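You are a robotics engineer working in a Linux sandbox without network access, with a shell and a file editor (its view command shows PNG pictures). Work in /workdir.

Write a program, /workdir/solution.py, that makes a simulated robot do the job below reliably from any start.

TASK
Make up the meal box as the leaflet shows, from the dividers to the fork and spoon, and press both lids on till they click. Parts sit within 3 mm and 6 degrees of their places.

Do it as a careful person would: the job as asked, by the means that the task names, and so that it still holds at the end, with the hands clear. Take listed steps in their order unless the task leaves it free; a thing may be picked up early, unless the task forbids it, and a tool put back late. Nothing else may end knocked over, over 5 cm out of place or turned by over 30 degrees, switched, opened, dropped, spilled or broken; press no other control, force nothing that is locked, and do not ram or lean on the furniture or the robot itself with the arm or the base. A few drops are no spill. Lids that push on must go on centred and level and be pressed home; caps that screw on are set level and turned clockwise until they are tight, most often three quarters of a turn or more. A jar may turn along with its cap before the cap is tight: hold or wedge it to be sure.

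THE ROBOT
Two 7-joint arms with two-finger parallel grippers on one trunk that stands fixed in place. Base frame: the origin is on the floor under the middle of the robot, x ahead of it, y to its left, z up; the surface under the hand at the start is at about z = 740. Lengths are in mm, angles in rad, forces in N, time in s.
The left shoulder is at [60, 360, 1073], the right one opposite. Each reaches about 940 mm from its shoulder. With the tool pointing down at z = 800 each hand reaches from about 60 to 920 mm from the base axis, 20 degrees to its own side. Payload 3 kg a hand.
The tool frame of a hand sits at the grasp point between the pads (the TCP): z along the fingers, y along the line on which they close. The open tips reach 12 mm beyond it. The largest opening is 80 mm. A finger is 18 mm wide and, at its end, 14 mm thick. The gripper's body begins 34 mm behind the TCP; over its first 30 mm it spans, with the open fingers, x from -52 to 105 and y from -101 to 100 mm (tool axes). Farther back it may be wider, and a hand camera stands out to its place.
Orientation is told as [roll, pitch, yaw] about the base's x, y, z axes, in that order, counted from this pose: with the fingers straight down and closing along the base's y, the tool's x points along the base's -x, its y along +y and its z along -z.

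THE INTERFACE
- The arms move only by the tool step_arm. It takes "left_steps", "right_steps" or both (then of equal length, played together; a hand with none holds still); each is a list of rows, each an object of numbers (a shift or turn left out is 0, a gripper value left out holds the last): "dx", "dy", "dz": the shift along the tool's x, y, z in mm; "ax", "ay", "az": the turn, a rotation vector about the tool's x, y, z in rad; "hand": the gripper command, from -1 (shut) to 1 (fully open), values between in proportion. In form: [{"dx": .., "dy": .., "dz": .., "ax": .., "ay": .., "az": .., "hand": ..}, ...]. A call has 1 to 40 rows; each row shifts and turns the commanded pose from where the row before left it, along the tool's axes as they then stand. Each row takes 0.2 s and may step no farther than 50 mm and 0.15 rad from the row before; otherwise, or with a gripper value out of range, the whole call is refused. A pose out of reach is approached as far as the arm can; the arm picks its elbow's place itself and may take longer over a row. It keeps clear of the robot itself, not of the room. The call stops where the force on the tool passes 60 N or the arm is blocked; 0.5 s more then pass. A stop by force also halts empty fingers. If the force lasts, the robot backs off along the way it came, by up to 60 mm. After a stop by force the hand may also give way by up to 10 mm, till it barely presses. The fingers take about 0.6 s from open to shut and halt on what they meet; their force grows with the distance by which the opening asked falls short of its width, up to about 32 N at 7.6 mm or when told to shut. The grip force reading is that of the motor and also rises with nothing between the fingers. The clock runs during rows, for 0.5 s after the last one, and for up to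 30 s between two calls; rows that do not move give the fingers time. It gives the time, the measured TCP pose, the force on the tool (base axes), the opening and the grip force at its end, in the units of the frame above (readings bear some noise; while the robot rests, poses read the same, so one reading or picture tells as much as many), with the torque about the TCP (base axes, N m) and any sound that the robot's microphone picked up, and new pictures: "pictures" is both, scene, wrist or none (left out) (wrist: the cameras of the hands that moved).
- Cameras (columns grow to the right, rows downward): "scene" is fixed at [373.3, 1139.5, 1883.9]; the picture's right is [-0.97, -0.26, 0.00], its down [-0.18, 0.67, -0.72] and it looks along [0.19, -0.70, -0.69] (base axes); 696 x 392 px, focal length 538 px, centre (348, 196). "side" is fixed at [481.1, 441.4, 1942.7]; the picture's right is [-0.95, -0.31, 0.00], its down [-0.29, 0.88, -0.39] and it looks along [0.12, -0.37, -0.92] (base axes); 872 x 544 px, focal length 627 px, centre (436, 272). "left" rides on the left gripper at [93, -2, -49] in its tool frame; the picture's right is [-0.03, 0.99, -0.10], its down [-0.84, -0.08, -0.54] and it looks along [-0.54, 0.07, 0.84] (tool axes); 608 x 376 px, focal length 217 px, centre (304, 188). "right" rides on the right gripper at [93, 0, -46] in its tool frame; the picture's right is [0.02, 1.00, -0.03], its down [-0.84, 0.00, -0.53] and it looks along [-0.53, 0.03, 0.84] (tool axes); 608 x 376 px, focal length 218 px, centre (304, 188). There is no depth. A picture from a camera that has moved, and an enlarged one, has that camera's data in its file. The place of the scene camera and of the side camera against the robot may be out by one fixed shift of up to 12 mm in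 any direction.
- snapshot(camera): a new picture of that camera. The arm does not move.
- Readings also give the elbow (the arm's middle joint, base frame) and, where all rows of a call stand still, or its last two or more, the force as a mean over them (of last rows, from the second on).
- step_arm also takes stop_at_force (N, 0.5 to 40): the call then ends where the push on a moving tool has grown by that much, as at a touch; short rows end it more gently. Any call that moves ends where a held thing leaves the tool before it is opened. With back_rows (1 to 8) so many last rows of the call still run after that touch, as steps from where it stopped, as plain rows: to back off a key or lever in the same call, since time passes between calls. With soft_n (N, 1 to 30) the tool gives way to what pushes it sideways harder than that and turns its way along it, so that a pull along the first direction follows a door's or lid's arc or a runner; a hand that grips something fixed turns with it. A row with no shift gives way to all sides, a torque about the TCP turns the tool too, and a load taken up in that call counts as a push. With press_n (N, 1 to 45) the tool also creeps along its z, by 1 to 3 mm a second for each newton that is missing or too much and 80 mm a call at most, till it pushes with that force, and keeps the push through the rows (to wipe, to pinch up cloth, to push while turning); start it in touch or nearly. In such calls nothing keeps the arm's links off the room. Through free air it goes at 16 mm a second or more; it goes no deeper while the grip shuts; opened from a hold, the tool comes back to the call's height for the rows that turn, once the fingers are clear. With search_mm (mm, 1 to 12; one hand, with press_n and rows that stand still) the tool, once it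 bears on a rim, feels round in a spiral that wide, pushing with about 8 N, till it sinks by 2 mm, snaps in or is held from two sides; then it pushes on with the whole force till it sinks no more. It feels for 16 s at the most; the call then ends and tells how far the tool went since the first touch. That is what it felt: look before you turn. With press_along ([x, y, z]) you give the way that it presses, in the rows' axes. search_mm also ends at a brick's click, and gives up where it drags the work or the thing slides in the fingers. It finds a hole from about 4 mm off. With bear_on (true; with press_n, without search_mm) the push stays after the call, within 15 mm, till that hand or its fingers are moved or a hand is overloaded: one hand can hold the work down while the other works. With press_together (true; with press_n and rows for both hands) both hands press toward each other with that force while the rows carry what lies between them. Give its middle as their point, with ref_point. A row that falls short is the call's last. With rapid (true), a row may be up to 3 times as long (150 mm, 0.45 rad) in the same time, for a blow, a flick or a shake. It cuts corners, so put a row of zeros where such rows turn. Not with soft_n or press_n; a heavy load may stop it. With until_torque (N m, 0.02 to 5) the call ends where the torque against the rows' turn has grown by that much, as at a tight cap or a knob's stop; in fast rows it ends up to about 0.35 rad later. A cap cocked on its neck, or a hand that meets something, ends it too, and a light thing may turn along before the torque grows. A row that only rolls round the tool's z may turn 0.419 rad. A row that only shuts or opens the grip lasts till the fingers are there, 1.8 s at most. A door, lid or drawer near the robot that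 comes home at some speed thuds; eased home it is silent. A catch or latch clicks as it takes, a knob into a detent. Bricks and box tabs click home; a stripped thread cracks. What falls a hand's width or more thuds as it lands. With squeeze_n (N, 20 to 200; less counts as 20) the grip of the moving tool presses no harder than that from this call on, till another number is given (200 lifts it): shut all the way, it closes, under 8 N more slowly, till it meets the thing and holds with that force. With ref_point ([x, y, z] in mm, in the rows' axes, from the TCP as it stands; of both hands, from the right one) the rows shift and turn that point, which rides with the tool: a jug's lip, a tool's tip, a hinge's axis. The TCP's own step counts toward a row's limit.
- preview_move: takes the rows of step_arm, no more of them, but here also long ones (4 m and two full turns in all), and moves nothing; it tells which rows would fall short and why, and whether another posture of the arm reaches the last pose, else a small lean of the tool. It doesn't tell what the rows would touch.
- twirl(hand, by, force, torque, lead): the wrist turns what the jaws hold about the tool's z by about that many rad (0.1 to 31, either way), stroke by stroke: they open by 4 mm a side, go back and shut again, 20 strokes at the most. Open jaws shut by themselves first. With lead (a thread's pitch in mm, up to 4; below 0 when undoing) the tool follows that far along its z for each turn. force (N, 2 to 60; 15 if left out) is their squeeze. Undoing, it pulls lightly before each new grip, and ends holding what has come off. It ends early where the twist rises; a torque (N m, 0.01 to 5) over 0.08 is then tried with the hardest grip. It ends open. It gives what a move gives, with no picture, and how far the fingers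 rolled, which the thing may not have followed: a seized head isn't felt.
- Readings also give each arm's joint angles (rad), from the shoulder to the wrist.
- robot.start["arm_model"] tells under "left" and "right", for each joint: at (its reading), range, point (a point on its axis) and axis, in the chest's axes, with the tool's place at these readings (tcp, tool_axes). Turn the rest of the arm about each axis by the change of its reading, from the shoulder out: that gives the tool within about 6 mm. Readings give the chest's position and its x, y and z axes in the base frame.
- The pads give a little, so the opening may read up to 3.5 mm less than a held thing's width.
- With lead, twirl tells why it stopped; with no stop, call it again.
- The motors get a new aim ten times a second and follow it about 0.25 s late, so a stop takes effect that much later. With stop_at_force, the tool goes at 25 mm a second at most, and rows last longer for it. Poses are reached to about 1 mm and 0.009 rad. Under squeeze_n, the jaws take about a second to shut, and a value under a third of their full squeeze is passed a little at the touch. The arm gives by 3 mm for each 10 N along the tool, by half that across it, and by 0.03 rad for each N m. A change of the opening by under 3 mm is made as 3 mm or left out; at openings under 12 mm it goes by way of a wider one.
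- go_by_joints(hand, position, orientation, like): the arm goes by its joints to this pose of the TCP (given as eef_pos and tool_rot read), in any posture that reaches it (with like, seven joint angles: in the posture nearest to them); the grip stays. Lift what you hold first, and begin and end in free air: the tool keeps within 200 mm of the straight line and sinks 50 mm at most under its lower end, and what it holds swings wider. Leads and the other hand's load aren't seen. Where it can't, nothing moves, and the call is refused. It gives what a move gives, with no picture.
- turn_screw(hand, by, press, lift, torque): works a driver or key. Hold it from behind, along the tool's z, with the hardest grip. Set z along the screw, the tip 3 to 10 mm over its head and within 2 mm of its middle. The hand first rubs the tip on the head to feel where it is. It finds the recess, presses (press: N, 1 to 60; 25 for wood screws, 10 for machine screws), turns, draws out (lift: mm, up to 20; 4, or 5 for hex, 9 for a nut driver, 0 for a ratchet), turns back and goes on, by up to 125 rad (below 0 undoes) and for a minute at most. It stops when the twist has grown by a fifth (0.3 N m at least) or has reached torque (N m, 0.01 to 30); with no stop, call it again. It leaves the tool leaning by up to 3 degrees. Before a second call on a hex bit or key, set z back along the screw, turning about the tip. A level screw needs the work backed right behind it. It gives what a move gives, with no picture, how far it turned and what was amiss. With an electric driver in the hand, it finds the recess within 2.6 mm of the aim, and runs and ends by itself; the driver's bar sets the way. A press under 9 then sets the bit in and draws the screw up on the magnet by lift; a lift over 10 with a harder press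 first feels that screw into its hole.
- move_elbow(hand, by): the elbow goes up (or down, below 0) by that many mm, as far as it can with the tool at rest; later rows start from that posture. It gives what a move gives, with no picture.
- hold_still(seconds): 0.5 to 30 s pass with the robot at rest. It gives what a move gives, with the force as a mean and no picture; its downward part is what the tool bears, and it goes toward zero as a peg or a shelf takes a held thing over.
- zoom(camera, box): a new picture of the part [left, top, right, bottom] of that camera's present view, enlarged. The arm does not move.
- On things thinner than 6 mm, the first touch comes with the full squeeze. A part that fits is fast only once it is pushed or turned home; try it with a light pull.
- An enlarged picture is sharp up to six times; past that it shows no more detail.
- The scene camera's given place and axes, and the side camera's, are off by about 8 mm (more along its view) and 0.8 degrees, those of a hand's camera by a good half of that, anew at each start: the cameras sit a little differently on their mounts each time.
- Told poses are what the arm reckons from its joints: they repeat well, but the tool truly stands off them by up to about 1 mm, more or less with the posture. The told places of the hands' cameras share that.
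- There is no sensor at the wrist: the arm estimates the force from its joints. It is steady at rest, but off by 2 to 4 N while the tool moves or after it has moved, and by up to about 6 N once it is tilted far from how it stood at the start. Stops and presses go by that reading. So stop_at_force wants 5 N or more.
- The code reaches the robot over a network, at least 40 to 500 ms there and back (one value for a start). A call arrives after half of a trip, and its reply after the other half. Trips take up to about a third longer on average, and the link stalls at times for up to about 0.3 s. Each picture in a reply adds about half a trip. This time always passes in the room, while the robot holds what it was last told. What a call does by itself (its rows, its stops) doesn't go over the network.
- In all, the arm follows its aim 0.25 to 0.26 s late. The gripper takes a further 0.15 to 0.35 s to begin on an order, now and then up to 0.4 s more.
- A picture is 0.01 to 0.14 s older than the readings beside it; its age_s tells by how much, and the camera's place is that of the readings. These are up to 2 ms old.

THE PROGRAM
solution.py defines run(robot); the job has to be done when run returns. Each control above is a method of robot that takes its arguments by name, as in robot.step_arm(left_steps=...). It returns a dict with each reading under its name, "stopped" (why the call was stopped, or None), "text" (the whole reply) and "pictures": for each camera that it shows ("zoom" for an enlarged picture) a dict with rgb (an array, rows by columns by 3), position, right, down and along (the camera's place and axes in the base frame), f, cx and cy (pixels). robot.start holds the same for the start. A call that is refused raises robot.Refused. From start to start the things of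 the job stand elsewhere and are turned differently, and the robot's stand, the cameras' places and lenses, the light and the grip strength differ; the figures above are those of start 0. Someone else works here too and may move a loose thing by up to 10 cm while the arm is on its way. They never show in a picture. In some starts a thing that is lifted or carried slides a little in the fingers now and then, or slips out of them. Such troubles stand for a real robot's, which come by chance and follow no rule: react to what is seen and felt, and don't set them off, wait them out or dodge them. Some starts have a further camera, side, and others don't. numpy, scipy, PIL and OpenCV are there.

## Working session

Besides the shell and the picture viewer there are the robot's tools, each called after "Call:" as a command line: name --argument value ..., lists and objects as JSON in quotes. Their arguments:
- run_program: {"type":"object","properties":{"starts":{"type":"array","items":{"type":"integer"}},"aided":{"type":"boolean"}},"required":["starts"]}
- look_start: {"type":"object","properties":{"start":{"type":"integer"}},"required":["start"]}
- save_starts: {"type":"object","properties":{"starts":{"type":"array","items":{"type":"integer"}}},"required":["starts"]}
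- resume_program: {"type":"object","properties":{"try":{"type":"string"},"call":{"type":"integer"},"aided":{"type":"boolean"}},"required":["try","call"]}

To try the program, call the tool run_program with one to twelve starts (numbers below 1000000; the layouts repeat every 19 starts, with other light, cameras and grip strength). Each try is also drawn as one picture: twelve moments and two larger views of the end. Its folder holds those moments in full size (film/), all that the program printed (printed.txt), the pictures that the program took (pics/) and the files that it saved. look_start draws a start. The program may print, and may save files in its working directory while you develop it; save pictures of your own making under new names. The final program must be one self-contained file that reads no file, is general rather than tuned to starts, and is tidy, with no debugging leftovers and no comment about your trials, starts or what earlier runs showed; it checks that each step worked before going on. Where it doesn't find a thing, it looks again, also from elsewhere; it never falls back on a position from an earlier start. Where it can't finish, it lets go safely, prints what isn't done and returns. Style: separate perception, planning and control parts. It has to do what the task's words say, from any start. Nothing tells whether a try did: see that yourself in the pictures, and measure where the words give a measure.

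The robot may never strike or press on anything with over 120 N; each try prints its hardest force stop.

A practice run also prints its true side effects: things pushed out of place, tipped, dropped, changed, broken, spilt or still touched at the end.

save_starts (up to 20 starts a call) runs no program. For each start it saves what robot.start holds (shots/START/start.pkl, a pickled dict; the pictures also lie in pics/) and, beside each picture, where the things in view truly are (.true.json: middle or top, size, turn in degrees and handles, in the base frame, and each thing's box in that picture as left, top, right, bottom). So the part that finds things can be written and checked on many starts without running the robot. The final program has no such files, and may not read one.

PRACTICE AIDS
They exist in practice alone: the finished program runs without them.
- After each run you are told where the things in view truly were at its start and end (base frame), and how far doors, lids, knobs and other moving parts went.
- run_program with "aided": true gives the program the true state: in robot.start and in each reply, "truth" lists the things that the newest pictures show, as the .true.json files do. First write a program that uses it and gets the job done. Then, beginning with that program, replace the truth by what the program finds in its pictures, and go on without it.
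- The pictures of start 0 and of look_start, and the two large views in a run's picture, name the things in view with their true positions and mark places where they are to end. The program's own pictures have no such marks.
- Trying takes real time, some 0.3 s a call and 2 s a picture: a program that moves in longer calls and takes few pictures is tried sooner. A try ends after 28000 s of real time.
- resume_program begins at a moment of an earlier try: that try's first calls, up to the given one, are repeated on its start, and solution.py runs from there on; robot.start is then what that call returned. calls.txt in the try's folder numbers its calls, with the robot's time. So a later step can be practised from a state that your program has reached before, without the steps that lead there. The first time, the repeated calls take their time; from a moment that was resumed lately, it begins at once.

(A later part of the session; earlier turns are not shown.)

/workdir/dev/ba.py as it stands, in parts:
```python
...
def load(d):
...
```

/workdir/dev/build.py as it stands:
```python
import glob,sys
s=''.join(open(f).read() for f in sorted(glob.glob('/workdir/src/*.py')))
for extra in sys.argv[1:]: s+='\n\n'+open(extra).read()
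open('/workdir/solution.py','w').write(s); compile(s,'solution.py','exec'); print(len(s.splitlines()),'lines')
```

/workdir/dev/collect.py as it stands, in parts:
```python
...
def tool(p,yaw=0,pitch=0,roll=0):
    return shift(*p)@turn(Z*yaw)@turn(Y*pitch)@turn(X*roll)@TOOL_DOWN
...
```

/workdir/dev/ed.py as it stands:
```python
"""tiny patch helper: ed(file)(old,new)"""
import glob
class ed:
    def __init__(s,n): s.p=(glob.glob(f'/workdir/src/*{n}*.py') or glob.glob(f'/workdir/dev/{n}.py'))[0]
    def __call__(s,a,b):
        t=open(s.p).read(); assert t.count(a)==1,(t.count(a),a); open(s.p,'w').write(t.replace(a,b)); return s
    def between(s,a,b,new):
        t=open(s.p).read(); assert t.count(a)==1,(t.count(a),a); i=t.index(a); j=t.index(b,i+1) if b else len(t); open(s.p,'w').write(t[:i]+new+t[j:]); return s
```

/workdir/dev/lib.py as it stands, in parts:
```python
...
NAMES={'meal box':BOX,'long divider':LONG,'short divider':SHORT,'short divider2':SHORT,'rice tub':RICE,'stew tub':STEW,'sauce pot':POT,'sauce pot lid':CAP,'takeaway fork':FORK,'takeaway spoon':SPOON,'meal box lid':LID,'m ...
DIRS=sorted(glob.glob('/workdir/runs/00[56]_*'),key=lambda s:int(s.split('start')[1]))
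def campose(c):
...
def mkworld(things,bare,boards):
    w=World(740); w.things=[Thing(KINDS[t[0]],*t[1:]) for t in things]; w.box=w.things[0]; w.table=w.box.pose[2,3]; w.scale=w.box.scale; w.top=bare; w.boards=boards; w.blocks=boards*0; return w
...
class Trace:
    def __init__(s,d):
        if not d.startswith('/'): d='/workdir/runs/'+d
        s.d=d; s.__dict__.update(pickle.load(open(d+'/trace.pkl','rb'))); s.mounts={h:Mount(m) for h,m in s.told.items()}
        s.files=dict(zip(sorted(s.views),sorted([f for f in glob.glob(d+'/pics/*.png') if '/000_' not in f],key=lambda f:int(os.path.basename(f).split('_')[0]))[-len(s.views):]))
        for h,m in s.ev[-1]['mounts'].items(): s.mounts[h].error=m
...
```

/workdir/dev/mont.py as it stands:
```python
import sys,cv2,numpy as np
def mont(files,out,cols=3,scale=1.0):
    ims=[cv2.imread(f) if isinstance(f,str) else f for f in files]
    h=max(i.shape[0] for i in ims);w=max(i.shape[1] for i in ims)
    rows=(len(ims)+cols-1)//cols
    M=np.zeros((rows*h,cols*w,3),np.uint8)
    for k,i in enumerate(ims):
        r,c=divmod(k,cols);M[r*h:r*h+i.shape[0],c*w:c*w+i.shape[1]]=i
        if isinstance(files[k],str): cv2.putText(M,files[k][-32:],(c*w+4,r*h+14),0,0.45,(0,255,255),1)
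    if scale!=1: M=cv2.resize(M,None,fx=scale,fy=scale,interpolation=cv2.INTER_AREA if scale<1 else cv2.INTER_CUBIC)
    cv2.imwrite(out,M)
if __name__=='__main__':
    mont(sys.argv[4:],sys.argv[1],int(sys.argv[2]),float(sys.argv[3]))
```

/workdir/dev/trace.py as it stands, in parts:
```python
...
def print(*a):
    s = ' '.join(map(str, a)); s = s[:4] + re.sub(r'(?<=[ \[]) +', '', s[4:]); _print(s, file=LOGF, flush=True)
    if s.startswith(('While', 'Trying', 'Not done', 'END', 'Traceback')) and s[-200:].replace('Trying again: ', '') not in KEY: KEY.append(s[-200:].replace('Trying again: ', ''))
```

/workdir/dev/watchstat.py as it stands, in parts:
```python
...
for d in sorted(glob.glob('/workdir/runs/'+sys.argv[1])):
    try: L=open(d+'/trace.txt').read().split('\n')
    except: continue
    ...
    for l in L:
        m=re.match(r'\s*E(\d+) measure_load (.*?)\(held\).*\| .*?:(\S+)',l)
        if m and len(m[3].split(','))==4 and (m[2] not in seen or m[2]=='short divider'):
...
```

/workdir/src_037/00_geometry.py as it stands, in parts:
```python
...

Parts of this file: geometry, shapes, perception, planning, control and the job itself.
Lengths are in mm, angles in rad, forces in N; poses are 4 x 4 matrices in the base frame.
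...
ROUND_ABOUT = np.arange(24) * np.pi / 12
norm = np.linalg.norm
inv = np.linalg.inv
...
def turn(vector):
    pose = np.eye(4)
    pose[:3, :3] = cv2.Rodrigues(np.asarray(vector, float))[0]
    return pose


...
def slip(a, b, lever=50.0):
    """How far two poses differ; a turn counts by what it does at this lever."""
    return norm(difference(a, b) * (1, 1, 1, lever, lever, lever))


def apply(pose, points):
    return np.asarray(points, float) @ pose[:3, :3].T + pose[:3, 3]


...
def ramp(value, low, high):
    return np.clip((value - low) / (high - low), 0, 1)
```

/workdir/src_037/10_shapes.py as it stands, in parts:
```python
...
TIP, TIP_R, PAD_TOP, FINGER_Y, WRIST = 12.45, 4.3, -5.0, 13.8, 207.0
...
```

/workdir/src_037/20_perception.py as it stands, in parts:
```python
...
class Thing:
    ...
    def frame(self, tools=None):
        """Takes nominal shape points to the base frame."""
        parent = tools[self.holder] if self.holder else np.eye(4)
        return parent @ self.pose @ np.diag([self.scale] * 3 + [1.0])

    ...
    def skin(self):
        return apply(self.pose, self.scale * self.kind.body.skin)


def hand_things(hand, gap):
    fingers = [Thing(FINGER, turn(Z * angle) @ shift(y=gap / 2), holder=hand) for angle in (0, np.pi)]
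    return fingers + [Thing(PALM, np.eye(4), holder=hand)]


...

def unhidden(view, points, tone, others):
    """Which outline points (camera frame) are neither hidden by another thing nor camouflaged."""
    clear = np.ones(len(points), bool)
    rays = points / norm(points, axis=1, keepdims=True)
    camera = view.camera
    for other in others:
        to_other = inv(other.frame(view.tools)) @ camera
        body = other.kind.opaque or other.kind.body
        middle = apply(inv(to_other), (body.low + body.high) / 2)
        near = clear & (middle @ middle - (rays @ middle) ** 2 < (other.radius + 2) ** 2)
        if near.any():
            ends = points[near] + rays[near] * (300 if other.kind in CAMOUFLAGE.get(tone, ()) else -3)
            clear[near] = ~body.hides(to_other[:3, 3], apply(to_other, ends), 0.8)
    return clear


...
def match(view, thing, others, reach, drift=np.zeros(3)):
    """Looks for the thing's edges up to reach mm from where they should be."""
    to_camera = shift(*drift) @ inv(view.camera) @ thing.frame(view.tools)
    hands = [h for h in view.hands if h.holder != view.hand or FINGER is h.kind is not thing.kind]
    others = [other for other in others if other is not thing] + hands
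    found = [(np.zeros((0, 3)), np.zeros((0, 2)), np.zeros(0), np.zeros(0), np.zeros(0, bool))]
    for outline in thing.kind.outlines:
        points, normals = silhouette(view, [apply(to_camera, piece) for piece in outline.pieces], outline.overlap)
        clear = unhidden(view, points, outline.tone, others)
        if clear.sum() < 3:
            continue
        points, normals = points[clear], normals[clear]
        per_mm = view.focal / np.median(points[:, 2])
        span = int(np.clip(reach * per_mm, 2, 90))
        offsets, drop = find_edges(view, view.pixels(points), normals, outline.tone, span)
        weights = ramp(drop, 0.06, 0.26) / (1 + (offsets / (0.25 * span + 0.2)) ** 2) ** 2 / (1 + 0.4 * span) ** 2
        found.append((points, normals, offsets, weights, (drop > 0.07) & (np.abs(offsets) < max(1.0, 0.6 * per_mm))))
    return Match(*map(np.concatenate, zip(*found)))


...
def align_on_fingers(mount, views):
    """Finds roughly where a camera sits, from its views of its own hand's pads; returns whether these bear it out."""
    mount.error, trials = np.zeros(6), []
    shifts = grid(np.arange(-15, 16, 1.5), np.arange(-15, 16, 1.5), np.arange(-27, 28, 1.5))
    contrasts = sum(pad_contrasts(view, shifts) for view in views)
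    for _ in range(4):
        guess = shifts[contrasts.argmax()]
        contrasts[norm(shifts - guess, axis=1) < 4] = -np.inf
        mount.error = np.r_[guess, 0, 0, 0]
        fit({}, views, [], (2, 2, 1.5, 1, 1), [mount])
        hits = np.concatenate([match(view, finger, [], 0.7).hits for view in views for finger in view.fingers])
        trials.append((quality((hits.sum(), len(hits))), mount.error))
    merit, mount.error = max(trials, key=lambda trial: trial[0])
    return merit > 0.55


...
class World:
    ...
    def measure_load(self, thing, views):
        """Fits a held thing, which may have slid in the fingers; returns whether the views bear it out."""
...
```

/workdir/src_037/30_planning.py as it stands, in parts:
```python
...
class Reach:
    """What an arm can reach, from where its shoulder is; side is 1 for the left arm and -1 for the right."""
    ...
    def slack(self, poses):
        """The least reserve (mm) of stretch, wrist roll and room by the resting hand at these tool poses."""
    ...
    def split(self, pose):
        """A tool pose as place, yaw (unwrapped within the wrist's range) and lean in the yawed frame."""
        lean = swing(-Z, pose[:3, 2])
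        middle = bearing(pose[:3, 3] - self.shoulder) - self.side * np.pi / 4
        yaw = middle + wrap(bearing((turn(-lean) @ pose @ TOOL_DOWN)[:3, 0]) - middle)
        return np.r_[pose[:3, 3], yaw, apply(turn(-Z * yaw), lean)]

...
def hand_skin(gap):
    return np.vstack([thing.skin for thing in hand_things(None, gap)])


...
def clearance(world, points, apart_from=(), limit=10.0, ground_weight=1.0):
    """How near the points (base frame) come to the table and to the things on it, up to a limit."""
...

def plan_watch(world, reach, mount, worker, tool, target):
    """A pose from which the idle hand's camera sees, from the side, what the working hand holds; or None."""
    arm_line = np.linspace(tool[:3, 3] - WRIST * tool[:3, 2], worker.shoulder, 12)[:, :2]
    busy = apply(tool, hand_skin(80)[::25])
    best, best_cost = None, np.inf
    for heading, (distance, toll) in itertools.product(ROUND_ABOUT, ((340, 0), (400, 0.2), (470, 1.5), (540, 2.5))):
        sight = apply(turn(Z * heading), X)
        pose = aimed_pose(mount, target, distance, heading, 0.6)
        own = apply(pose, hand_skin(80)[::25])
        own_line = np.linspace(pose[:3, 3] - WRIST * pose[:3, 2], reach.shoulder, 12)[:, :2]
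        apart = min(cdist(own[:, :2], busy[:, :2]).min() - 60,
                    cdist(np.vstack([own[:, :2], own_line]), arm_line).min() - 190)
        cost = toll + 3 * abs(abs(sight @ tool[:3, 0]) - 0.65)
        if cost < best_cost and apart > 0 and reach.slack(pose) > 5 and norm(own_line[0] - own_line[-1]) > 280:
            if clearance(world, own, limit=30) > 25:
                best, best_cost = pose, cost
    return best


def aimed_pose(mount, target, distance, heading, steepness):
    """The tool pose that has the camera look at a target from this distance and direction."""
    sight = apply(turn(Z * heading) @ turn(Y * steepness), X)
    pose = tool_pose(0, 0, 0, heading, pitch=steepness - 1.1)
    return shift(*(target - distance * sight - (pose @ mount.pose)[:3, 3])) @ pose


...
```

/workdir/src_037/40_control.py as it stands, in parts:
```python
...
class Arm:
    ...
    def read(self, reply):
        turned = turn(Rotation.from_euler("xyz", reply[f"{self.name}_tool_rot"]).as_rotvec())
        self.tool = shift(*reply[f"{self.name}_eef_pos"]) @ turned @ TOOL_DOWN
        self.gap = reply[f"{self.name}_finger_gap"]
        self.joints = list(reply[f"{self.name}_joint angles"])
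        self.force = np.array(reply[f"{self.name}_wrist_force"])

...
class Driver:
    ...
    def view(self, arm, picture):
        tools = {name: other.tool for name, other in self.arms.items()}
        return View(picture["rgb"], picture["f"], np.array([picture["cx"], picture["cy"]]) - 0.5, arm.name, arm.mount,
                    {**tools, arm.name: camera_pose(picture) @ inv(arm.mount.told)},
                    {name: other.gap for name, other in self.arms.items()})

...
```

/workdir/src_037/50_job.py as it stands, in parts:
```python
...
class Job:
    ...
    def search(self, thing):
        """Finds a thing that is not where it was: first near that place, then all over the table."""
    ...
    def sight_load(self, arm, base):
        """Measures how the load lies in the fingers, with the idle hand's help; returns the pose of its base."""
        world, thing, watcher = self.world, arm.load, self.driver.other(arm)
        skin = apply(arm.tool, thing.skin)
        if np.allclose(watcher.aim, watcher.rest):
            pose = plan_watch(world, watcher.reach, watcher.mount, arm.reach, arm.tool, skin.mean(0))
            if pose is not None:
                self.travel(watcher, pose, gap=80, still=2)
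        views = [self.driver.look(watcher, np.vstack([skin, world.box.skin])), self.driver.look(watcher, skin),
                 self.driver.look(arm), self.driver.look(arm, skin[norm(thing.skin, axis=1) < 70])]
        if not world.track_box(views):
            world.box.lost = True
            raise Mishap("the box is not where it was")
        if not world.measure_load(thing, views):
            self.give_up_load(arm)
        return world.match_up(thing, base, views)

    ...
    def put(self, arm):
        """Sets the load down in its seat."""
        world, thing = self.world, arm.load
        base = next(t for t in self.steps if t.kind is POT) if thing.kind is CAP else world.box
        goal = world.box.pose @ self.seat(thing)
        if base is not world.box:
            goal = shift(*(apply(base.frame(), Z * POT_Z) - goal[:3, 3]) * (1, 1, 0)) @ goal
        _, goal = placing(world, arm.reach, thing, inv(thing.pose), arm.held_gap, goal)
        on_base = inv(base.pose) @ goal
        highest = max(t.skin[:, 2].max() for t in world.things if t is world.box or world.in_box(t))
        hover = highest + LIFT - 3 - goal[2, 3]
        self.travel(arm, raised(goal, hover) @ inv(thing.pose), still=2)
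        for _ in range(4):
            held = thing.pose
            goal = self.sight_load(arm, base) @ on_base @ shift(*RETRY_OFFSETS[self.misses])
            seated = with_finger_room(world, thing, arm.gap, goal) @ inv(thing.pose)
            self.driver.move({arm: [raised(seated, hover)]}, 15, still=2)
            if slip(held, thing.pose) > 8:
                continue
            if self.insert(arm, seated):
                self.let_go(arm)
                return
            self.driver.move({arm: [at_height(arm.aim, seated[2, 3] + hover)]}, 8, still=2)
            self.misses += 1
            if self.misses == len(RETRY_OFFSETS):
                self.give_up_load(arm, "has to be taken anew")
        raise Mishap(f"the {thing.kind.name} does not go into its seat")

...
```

View /workdir/view/a.png

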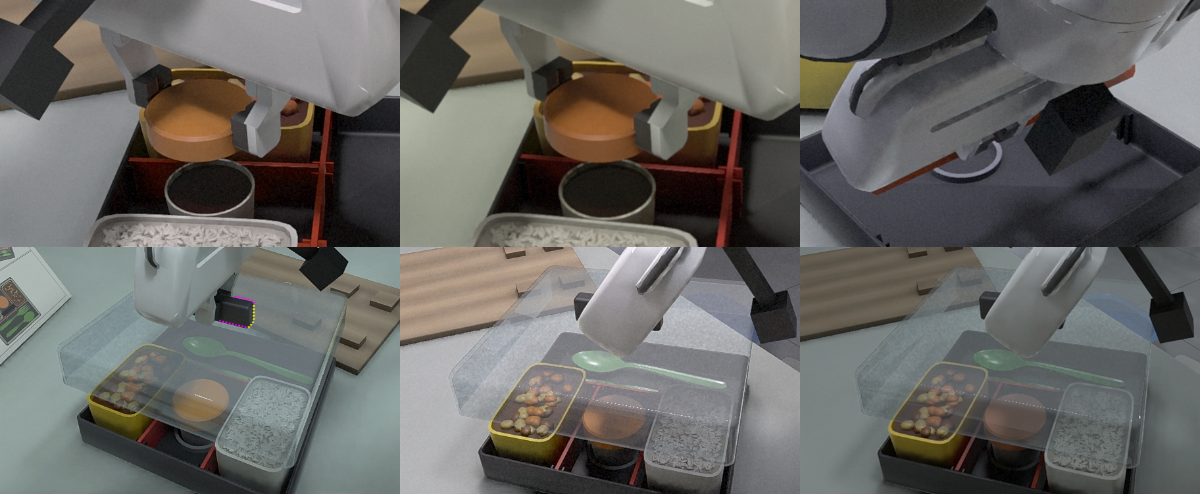

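```bash
cd /workdir/dev && grep -n "unhidden(" ../src/*.py && grep -n -B1 -A4 "^def ramp" ../src/00_geometry.py && python3 - <<'E'
from ed import ed
e=ed('perception')
e('''def unhidden(view, points, tone, others):''','''def unhidden(camera, tools, points, tone, others):''')
e('''    camera = view.camera
    for other in others:
        to_other = inv(other.frame(view.tools)) @ camera''','''    for other in others:
        to_other = inv(other.frame(tools)) @ camera''')
e('''unhidden(view, points, outline.tone, others)''','''unhidden(view.camera, view.tools, points, outline.tone, others)''')
e=ed('planning')
e.between('def plan_watch(','def aimed_pose(','''def corner_share(world, camera, load, tool, gap):
    """The share of a held thing's corners that a camera at this pose could make out."""
    tools = {load.holder: tool}
    others = [thing for thing in world.things if not thing.holder] + hand_things(load.holder, gap)
    to_camera = inv(camera) @ load.frame(tools)
    return np.concatenate([unhidden(camera, tools, apply(to_camera, np.vstack(outline.pieces)), outline.tone, others)
                           for outline in load.kind.outlines]).mean()


def plan_watch(world, reach, mount, worker, load, tool, gap):
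    """A pose from which the idle hand's camera sees, from the side, what the working hand holds; or None."""
    arm_line = np.linspace(tool[:3, 3] - WRIST * tool[:3, 2], worker.shoulder, 12)[:, :2]
    busy, target = apply(tool, hand_skin(80)[::25]), apply(tool, load.skin.mean(0))
    best, best_cost = None, np.inf
    for steepness, heading, (distance, toll) in itertools.product((0.6, 0.35), ROUND_ABOUT,
                                                                  ((340, 0), (400, 0.2), (470, 1.5), (540, 2.5))):
        sight = apply(turn(Z * heading), X)
        pose = aimed_pose(mount, target, distance, heading, steepness)
        own = apply(pose, hand_skin(80)[::25])
        own_line = np.linspace(pose[:3, 3] - WRIST * pose[:3, 2], reach.shoulder, 12)[:, :2]
        apart = min(cdist(own[:, :2], busy[:, :2]).min() - 60,
                    cdist(np.vstack([own[:, :2], own_line]), arm_line).min() - 190)
        cost = toll + 3 * abs(abs(sight @ tool[:3, 0]) - 0.65) + 8 * (0.6 - steepness)
        if cost < best_cost and apart > 0 and reach.slack(pose) > 5 and norm(own_line[0] - own_line[-1]) > 280:
            cost += 5 * ramp(corner_share(world, pose @ mount.pose, load, tool, gap), 0.45, 0.1)
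            if cost < best_cost and clearance(world, own, limit=30) > 25:
                best, best_cost = pose, cost
    return best


''')
e=ed('job')
e('''arm.reach, arm.tool, skin.mean(0))''','''arm.reach, thing, arm.tool, arm.gap)''')
e('''        for _ in range(4):
            held = thing.pose
            goal = self.sight_load''','''        for sighting in range(4):
            held = thing.pose
            goal = self.sight_load''')
e('''            if slip(held, thing.pose) > 8:''','''            if sighting < 2 and slip(held, thing.pose) > 8:''')
E
sed -n '/^def corner_share/,/^def plan_round/p' ../src/30_planning.py | tail -15; sed -n '8,42p' ../src/30_planning.py
```

```text
../src/20_perception.py:222:def unhidden(view, points, tone, others):
../src/20_perception.py:276:        clear = unhidden(view, points, outline.tone, others)
103-
104:def ramp(value, low, high):
105-    return np.clip((value - low) / (high - low), 0, 1)
        if cost < best_cost and apart > 0 and reach.slack(pose) > 5 and norm(own_line[0] - own_line[-1]) > 280:
            cost += 5 * ramp(corner_share(world, pose @ mount.pose, load, tool, gap), 0.45, 0.1)
            if cost < best_cost and clearance(world, own, limit=30) > 25:
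                best, best_cost = pose, cost
    return best


def aimed_pose(mount, target, distance, heading, steepness):
    """The tool pose that has the camera look at a target from this distance and direction."""
    sight = apply(turn(Z * heading) @ turn(Y * steepness), X)
    pose = tool_pose(0, 0, 0, heading, pitch=steepness - 1.1)
    return shift(*(target - distance * sight - (pose @ mount.pose)[:3, 3])) @ pose


def plan_round(world, reach, mount, target, sights, lowest):
class Reach:
    """What an arm can reach, from where its shoulder is; side is 1 for the left arm and -1 for the right."""
    shoulder: np.ndarray
    side: int

    @property
    def rest(self):
        """Where the hand waits while the other one works."""
        return self.shoulder + (400, 90 * self.side, -90)

    def slack(self, poses):
        """The least reserve (mm) of stretch, wrist roll and room by the resting hand at these tool poses."""
        local = np.einsum("...ji,...j->...i", poses[..., :3, :3], self.shoulder - poses[..., :3, 3]) + WRIST * Z
        x, y, z = np.moveaxis(local, -1, 0)
        stretch = 714 - np.hypot(np.hypot(x, y) - 88, z)
        roll = 100 * (2.7 - np.abs(wrap(np.arctan2(y, x) + self.side * np.pi / 4)))
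        from_other = poses[..., :3, 3] - 85 * poses[..., :3, 2] - self.rest * (1, -1, 1)
        room = norm(np.minimum(from_other, (np.inf, np.inf, 0)), axis=-1) - 245
        return np.minimum.reduce([stretch, roll, room])

    def split(self, pose):
        """A tool pose as place, yaw (unwrapped within the wrist's range) and lean in the yawed frame."""
        lean = swing(-Z, pose[:3, 2])
        middle = bearing(pose[:3, 3] - self.shoulder) - self.side * np.pi / 4
        yaw = middle + wrap(bearing((turn(-lean) @ pose @ TOOL_DOWN)[:3, 0]) - middle)
        return np.r_[pose[:3, 3], yaw, apply(turn(-Z * yaw), lean)]

    def line(self, start, goal, stride=45.0):
        """Tool poses in even steps from start (left out) to goal."""
        a, b = self.split(start), self.split(goal)
        count = int(np.ceil(max(norm((b - a)[:3]) / stride, norm((b - a)[3:]) / 0.13, 1)))
        return [tool_pose(*(a + (b - a) * t)[:6]) for t in np.arange(1, count + 1) / count]


def tool_pose(x, y, z, yaw=0.0, roll=0.0, pitch=0.0):
```

```bash
cd /workdir/dev && grep -n "Reach(" ../src/*.py && cat > watchplan.py <<'E'
from lib import *
import re
R={'left':Reach(np.array([60,360,1073.]),1),'right':Reach(np.array([60,-360,1073.]),-1)}
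rows=collections.defaultdict(list); tt=[]
for d in sorted(glob.glob('/workdir/runs/'+sys.argv[1])):
    if not os.path.exists(d+'/trace.pkl'): continue
    T=Trace(d); seen=set(); txt=open(d+'/trace.txt').read()
    for i,e in enumerate(T.ev):
        if e['name']!='measure_load' or len(e['args'][1][1])!=4 or e['args'][0] in seen: continue
        seen.add(e['args'][0]); w=mkworld(e['before'],T.top,T.boards); t=w.things[e['args'][0][1]]
        f,c,h,tools,gaps,_=T.views[e['args'][1][1][0]]; m=T.mounts[h]; k=t.holder
        old=corner_share(w,tools[h]@m.pose,t,tools[k],gaps[k]); t0=time.time()
        p=plan_watch(w,R[h],m,R[k],t,tools[k],gaps[k]); tt.append(time.time()-t0)
        n=int(re.search(rf'E{i} measure_load.*:\S+?,\d+/(\d+)',txt)[1])
        if p is None: print('none',d,i); continue
        new=corner_share(w,p@m.pose,t,tools[k],gaps[k]); cam=p@m.pose; tg=apply(tools[k],t.skin.mean(0)); s=tg-cam[:3,3]
        rows[t.kind.name].append((old,n,new,norm(p[:3,3]-tools[h][:3,3])>30,-s[2]/norm(s)<.45,norm(s),d.split('/')[-1].replace('start','')+f':{i}'))
print(np.mean(tt),max(tt))
for k,v in rows.items():
    v.sort(); print(k,len(v),'median %.2f'%v[len(v)//2][0],'changed',sum(x[3] for x in v),'low',sum(x[4] for x in v),'min new %.2f'%min(x[2] for x in v))
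    print('   ',' '.join(f'{x[6]}({x[0]:.2f},{x[1]}>{x[2]:.2f}{"L"*int(x[4])},{x[5]:.0f})' for x in v[:7]))
E
python3 watchplan.py '03[3-7]*'
```

```text
../src/40_control.py:15:        self.reach = Reach(chest, 1 if name == "left" else -1)
0.035450529243986485 0.05266308784484863
long divider 48 median 0.64 changed 4 low 0 min new 0.41
    036_114:20(0.02,0>0.41,540) 035_106:20(0.27,92>0.86,400) 037_125:20(0.27,92>0.86,400) 036_110:20(0.52,150>0.52,400) 035_98:21(0.57,122>0.57,400) 037_126:24(0.59,60>0.59,400) 033_88:28(0.59,127>0.59,400)
short divider 98 median 0.67 changed 2 low 0 min new 0.42
    036_117:34(0.17,80>0.67,400) 035_98:35(0.25,73>0.50,400) 036_115:34(0.42,45>0.42,400) 035_103:34(0.50,9>0.50,470) 033_84:34(0.50,54>0.50,400) 037_122:34(0.50,61>0.50,400) 035_104:33(0.50,65>0.50,400)
rice tub 47 median 0.50 changed 3 low 0 min new 0.50
    036_108:41(0.25,140>0.50,400) 033_89:41(0.25,146>0.50,400) 037_127:41(0.25,147>0.50,400) 036_110:41(0.50,136>0.50,400) 033_91:47(0.50,142>0.50,400) 035_99:41(0.50,144>0.50,400) 035_100:43(0.50,148>0.50,400)
stew tub 47 median 0.50 changed 7 low 6 min new 0.50
    037_125:47(0.25,127>0.75L,340) 035_106:47(0.25,134>0.75L,340) 034_87:37(0.25,140>0.75L,340) 037_127:47(0.25,145>0.50,400) 036_107:47(0.28,104>0.75L,340) 037_126:51(0.28,113>0.75L,340) 033_88:55(0.31,125>0.75L,340)
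sauce pot 47 median 0.33 changed 32 low 2 min new 0.29
    035_105:53(0.28,54>0.39,470) 033_88:61(0.29,40>0.29,400) 036_107:53(0.29,95>0.29,400) 037_126:57(0.29,51>0.29,400) 035_98:54(0.29,60>0.44,400) 036_111:53(0.30,75>0.41,470) 036_113:53(0.31,49>0.48L,400)
pot lid 47 median 0.53 changed 12 low 0 min new 0.39
    035_104:58(0.00,0>0.42,400) 037_123:58(0.00,0>0.43,400) 037_127:61(0.01,3>0.39,400) 037_125:59(0.02,10>0.60,400) 033_89:61(0.06,13>0.39,400) 036_108:59(0.08,15>0.39,400) 033_85:62(0.08,19>0.40,400)
fork 46 median 0.45 changed 17 low 0 min new 0.37
    035_100:74(0.32,114>0.61,400) 036_103:68(0.32,117>0.61,400) 033_92:72(0.32,117>0.63,400) 033_84:68(0.32,121>0.61,400) 036_119:74(0.32,121>0.61,400) 036_111:74(0.32,123>0.69,400) 037_122:72(0.32,132>0.61,400)
spoon 46 median 0.52 changed 16 low 0 min new 0.33
    036_109:79(0.23,93>0.71,400) 036_103:77(0.29,116>0.65,400) 037_130:79(0.29,116>0.70,400) 033_84:77(0.29,120>0.65,400) 037_122:81(0.29,122>0.65,400) 033_92:81(0.29,125>0.67,400) 035_101:79(0.29,132>0.65,400)
box lid 46 median 0.58 changed 9 low 0 min new 0.46
    033_88:102(0.00,0>0.50,470) 037_126:94(0.12,0>0.50,470) 036_107:90(0.17,10>0.50,540) 037_121:92(0.23,17>0.58,470) 033_83:94(0.27,16>0.60,470) 035_102:91(0.29,18>0.58,470) 037_127:92(0.35,18>0.56,400)
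```

```bash
cd /workdir/dev && python3 - <<'E'
from ed import ed
e=ed('planning')
e('''    for steepness, heading, (distance, toll) in itertools.product((0.6, 0.35), ROUND_ABOUT,
                                                                  ((340, 0), (400, 0.2), (470, 1.5), (540, 2.5))):
''','''    for heading, (distance, toll) in itertools.product(ROUND_ABOUT, ((340, 0), (400, 0.2), (470, 1.5), (540, 2.5))):
''')
e('''distance, heading, steepness)
        own =''','''distance, heading, 0.6)
        own =''')
e(''' + 8 * (0.6 - steepness)''','')
e('''tool, gap), 0.45, 0.1)''','''tool, gap), 0.3, 0.1)''')
E
python3 watchplan.py '03[3-7]*' | cut -c1-260; cd ..; awk 'length>120' src/*.py; python3 dev/build.py dev/trace.py
```

```text
0.019893060801392894 0.030597209930419922
long divider 48 median 0.64 changed 4 low 0 min new 0.41
    036_114:20(0.02,0>0.41,540) 035_106:20(0.27,92>0.86,400) 037_125:20(0.27,92>0.86,400) 036_110:20(0.52,150>0.52,400) 035_98:21(0.57,122>0.57,400) 037_126:24(0.59,60>0.59,400) 033_88:28(0.59,127>0.59,400)
short divider 98 median 0.67 changed 1 low 0 min new 0.25
    036_117:34(0.17,80>0.67,400) 035_98:35(0.25,73>0.25,400) 036_115:34(0.42,45>0.42,400) 035_103:34(0.50,9>0.50,470) 033_84:34(0.50,54>0.50,400) 037_122:34(0.50,61>0.50,400) 035_104:33(0.50,65>0.50,400)
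rice tub 47 median 0.50 changed 3 low 0 min new 0.50
    036_108:41(0.25,140>0.50,400) 033_89:41(0.25,146>0.50,400) 037_127:41(0.25,147>0.50,400) 036_110:41(0.50,136>0.50,400) 033_91:47(0.50,142>0.50,400) 035_99:41(0.50,144>0.50,400) 035_100:43(0.50,148>0.50,400)
stew tub 47 median 0.50 changed 1 low 0 min new 0.25
    037_125:47(0.25,127>0.25,400) 035_106:47(0.25,134>0.25,400) 034_87:37(0.25,140>0.25,400) 037_127:47(0.25,145>0.50,400) 036_107:47(0.28,104>0.28,400) 037_126:51(0.28,113>0.28,400) 033_88:55(0.31,125>0.31,400)
sauce pot 47 median 0.33 changed 1 low 0 min new 0.28
    035_105:53(0.28,54>0.28,400) 033_88:61(0.29,40>0.29,400) 036_107:53(0.29,95>0.29,400) 037_126:57(0.29,51>0.29,400) 035_98:54(0.29,60>0.38,400) 036_111:53(0.30,75>0.30,400) 036_113:53(0.31,49>0.31,400)
pot lid 47 median 0.53 changed 11 low 0 min new 0.28
    037_123:58(0.00,0>0.30,400) 035_104:58(0.00,0>0.32,400) 037_127:61(0.01,3>0.39,400) 037_125:59(0.02,10>0.60,400) 033_89:61(0.06,13>0.39,400) 036_108:59(0.08,15>0.39,400) 033_85:62(0.08,19>0.40,400)
fork 46 median 0.45 changed 0 low 0 min new 0.32
    035_100:74(0.32,114>0.32,400) 033_92:72(0.32,117>0.32,400) 036_103:68(0.32,117>0.32,400) 033_84:68(0.32,121>0.32,400) 036_119:74(0.32,121>0.32,400) 036_111:74(0.32,123>0.32,400) 037_122:72(0.32,132>0.32,400)
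spoon 46 median 0.52 changed 6 low 0 min new 0.29
    036_109:79(0.23,93>0.71,400) 037_130:79(0.29,116>0.29,400) 036_103:77(0.29,116>0.65,400) 033_84:77(0.29,120>0.65,400) 037_122:81(0.29,122>0.65,400) 033_92:81(0.29,125>0.29,400) 035_101:79(0.29,132>0.65,400)
box lid 46 median 0.58 changed 6 low 0 min new 0.42
    033_88:102(0.00,0>0.50,470) 037_126:94(0.12,0>0.50,470) 036_107:90(0.17,10>0.50,540) 037_121:92(0.23,17>0.42,400) 033_83:94(0.27,16>0.42,400) 035_102:91(0.29,18>0.42,400) 037_127:92(0.35,18>0.42,400)
2516 lines
```

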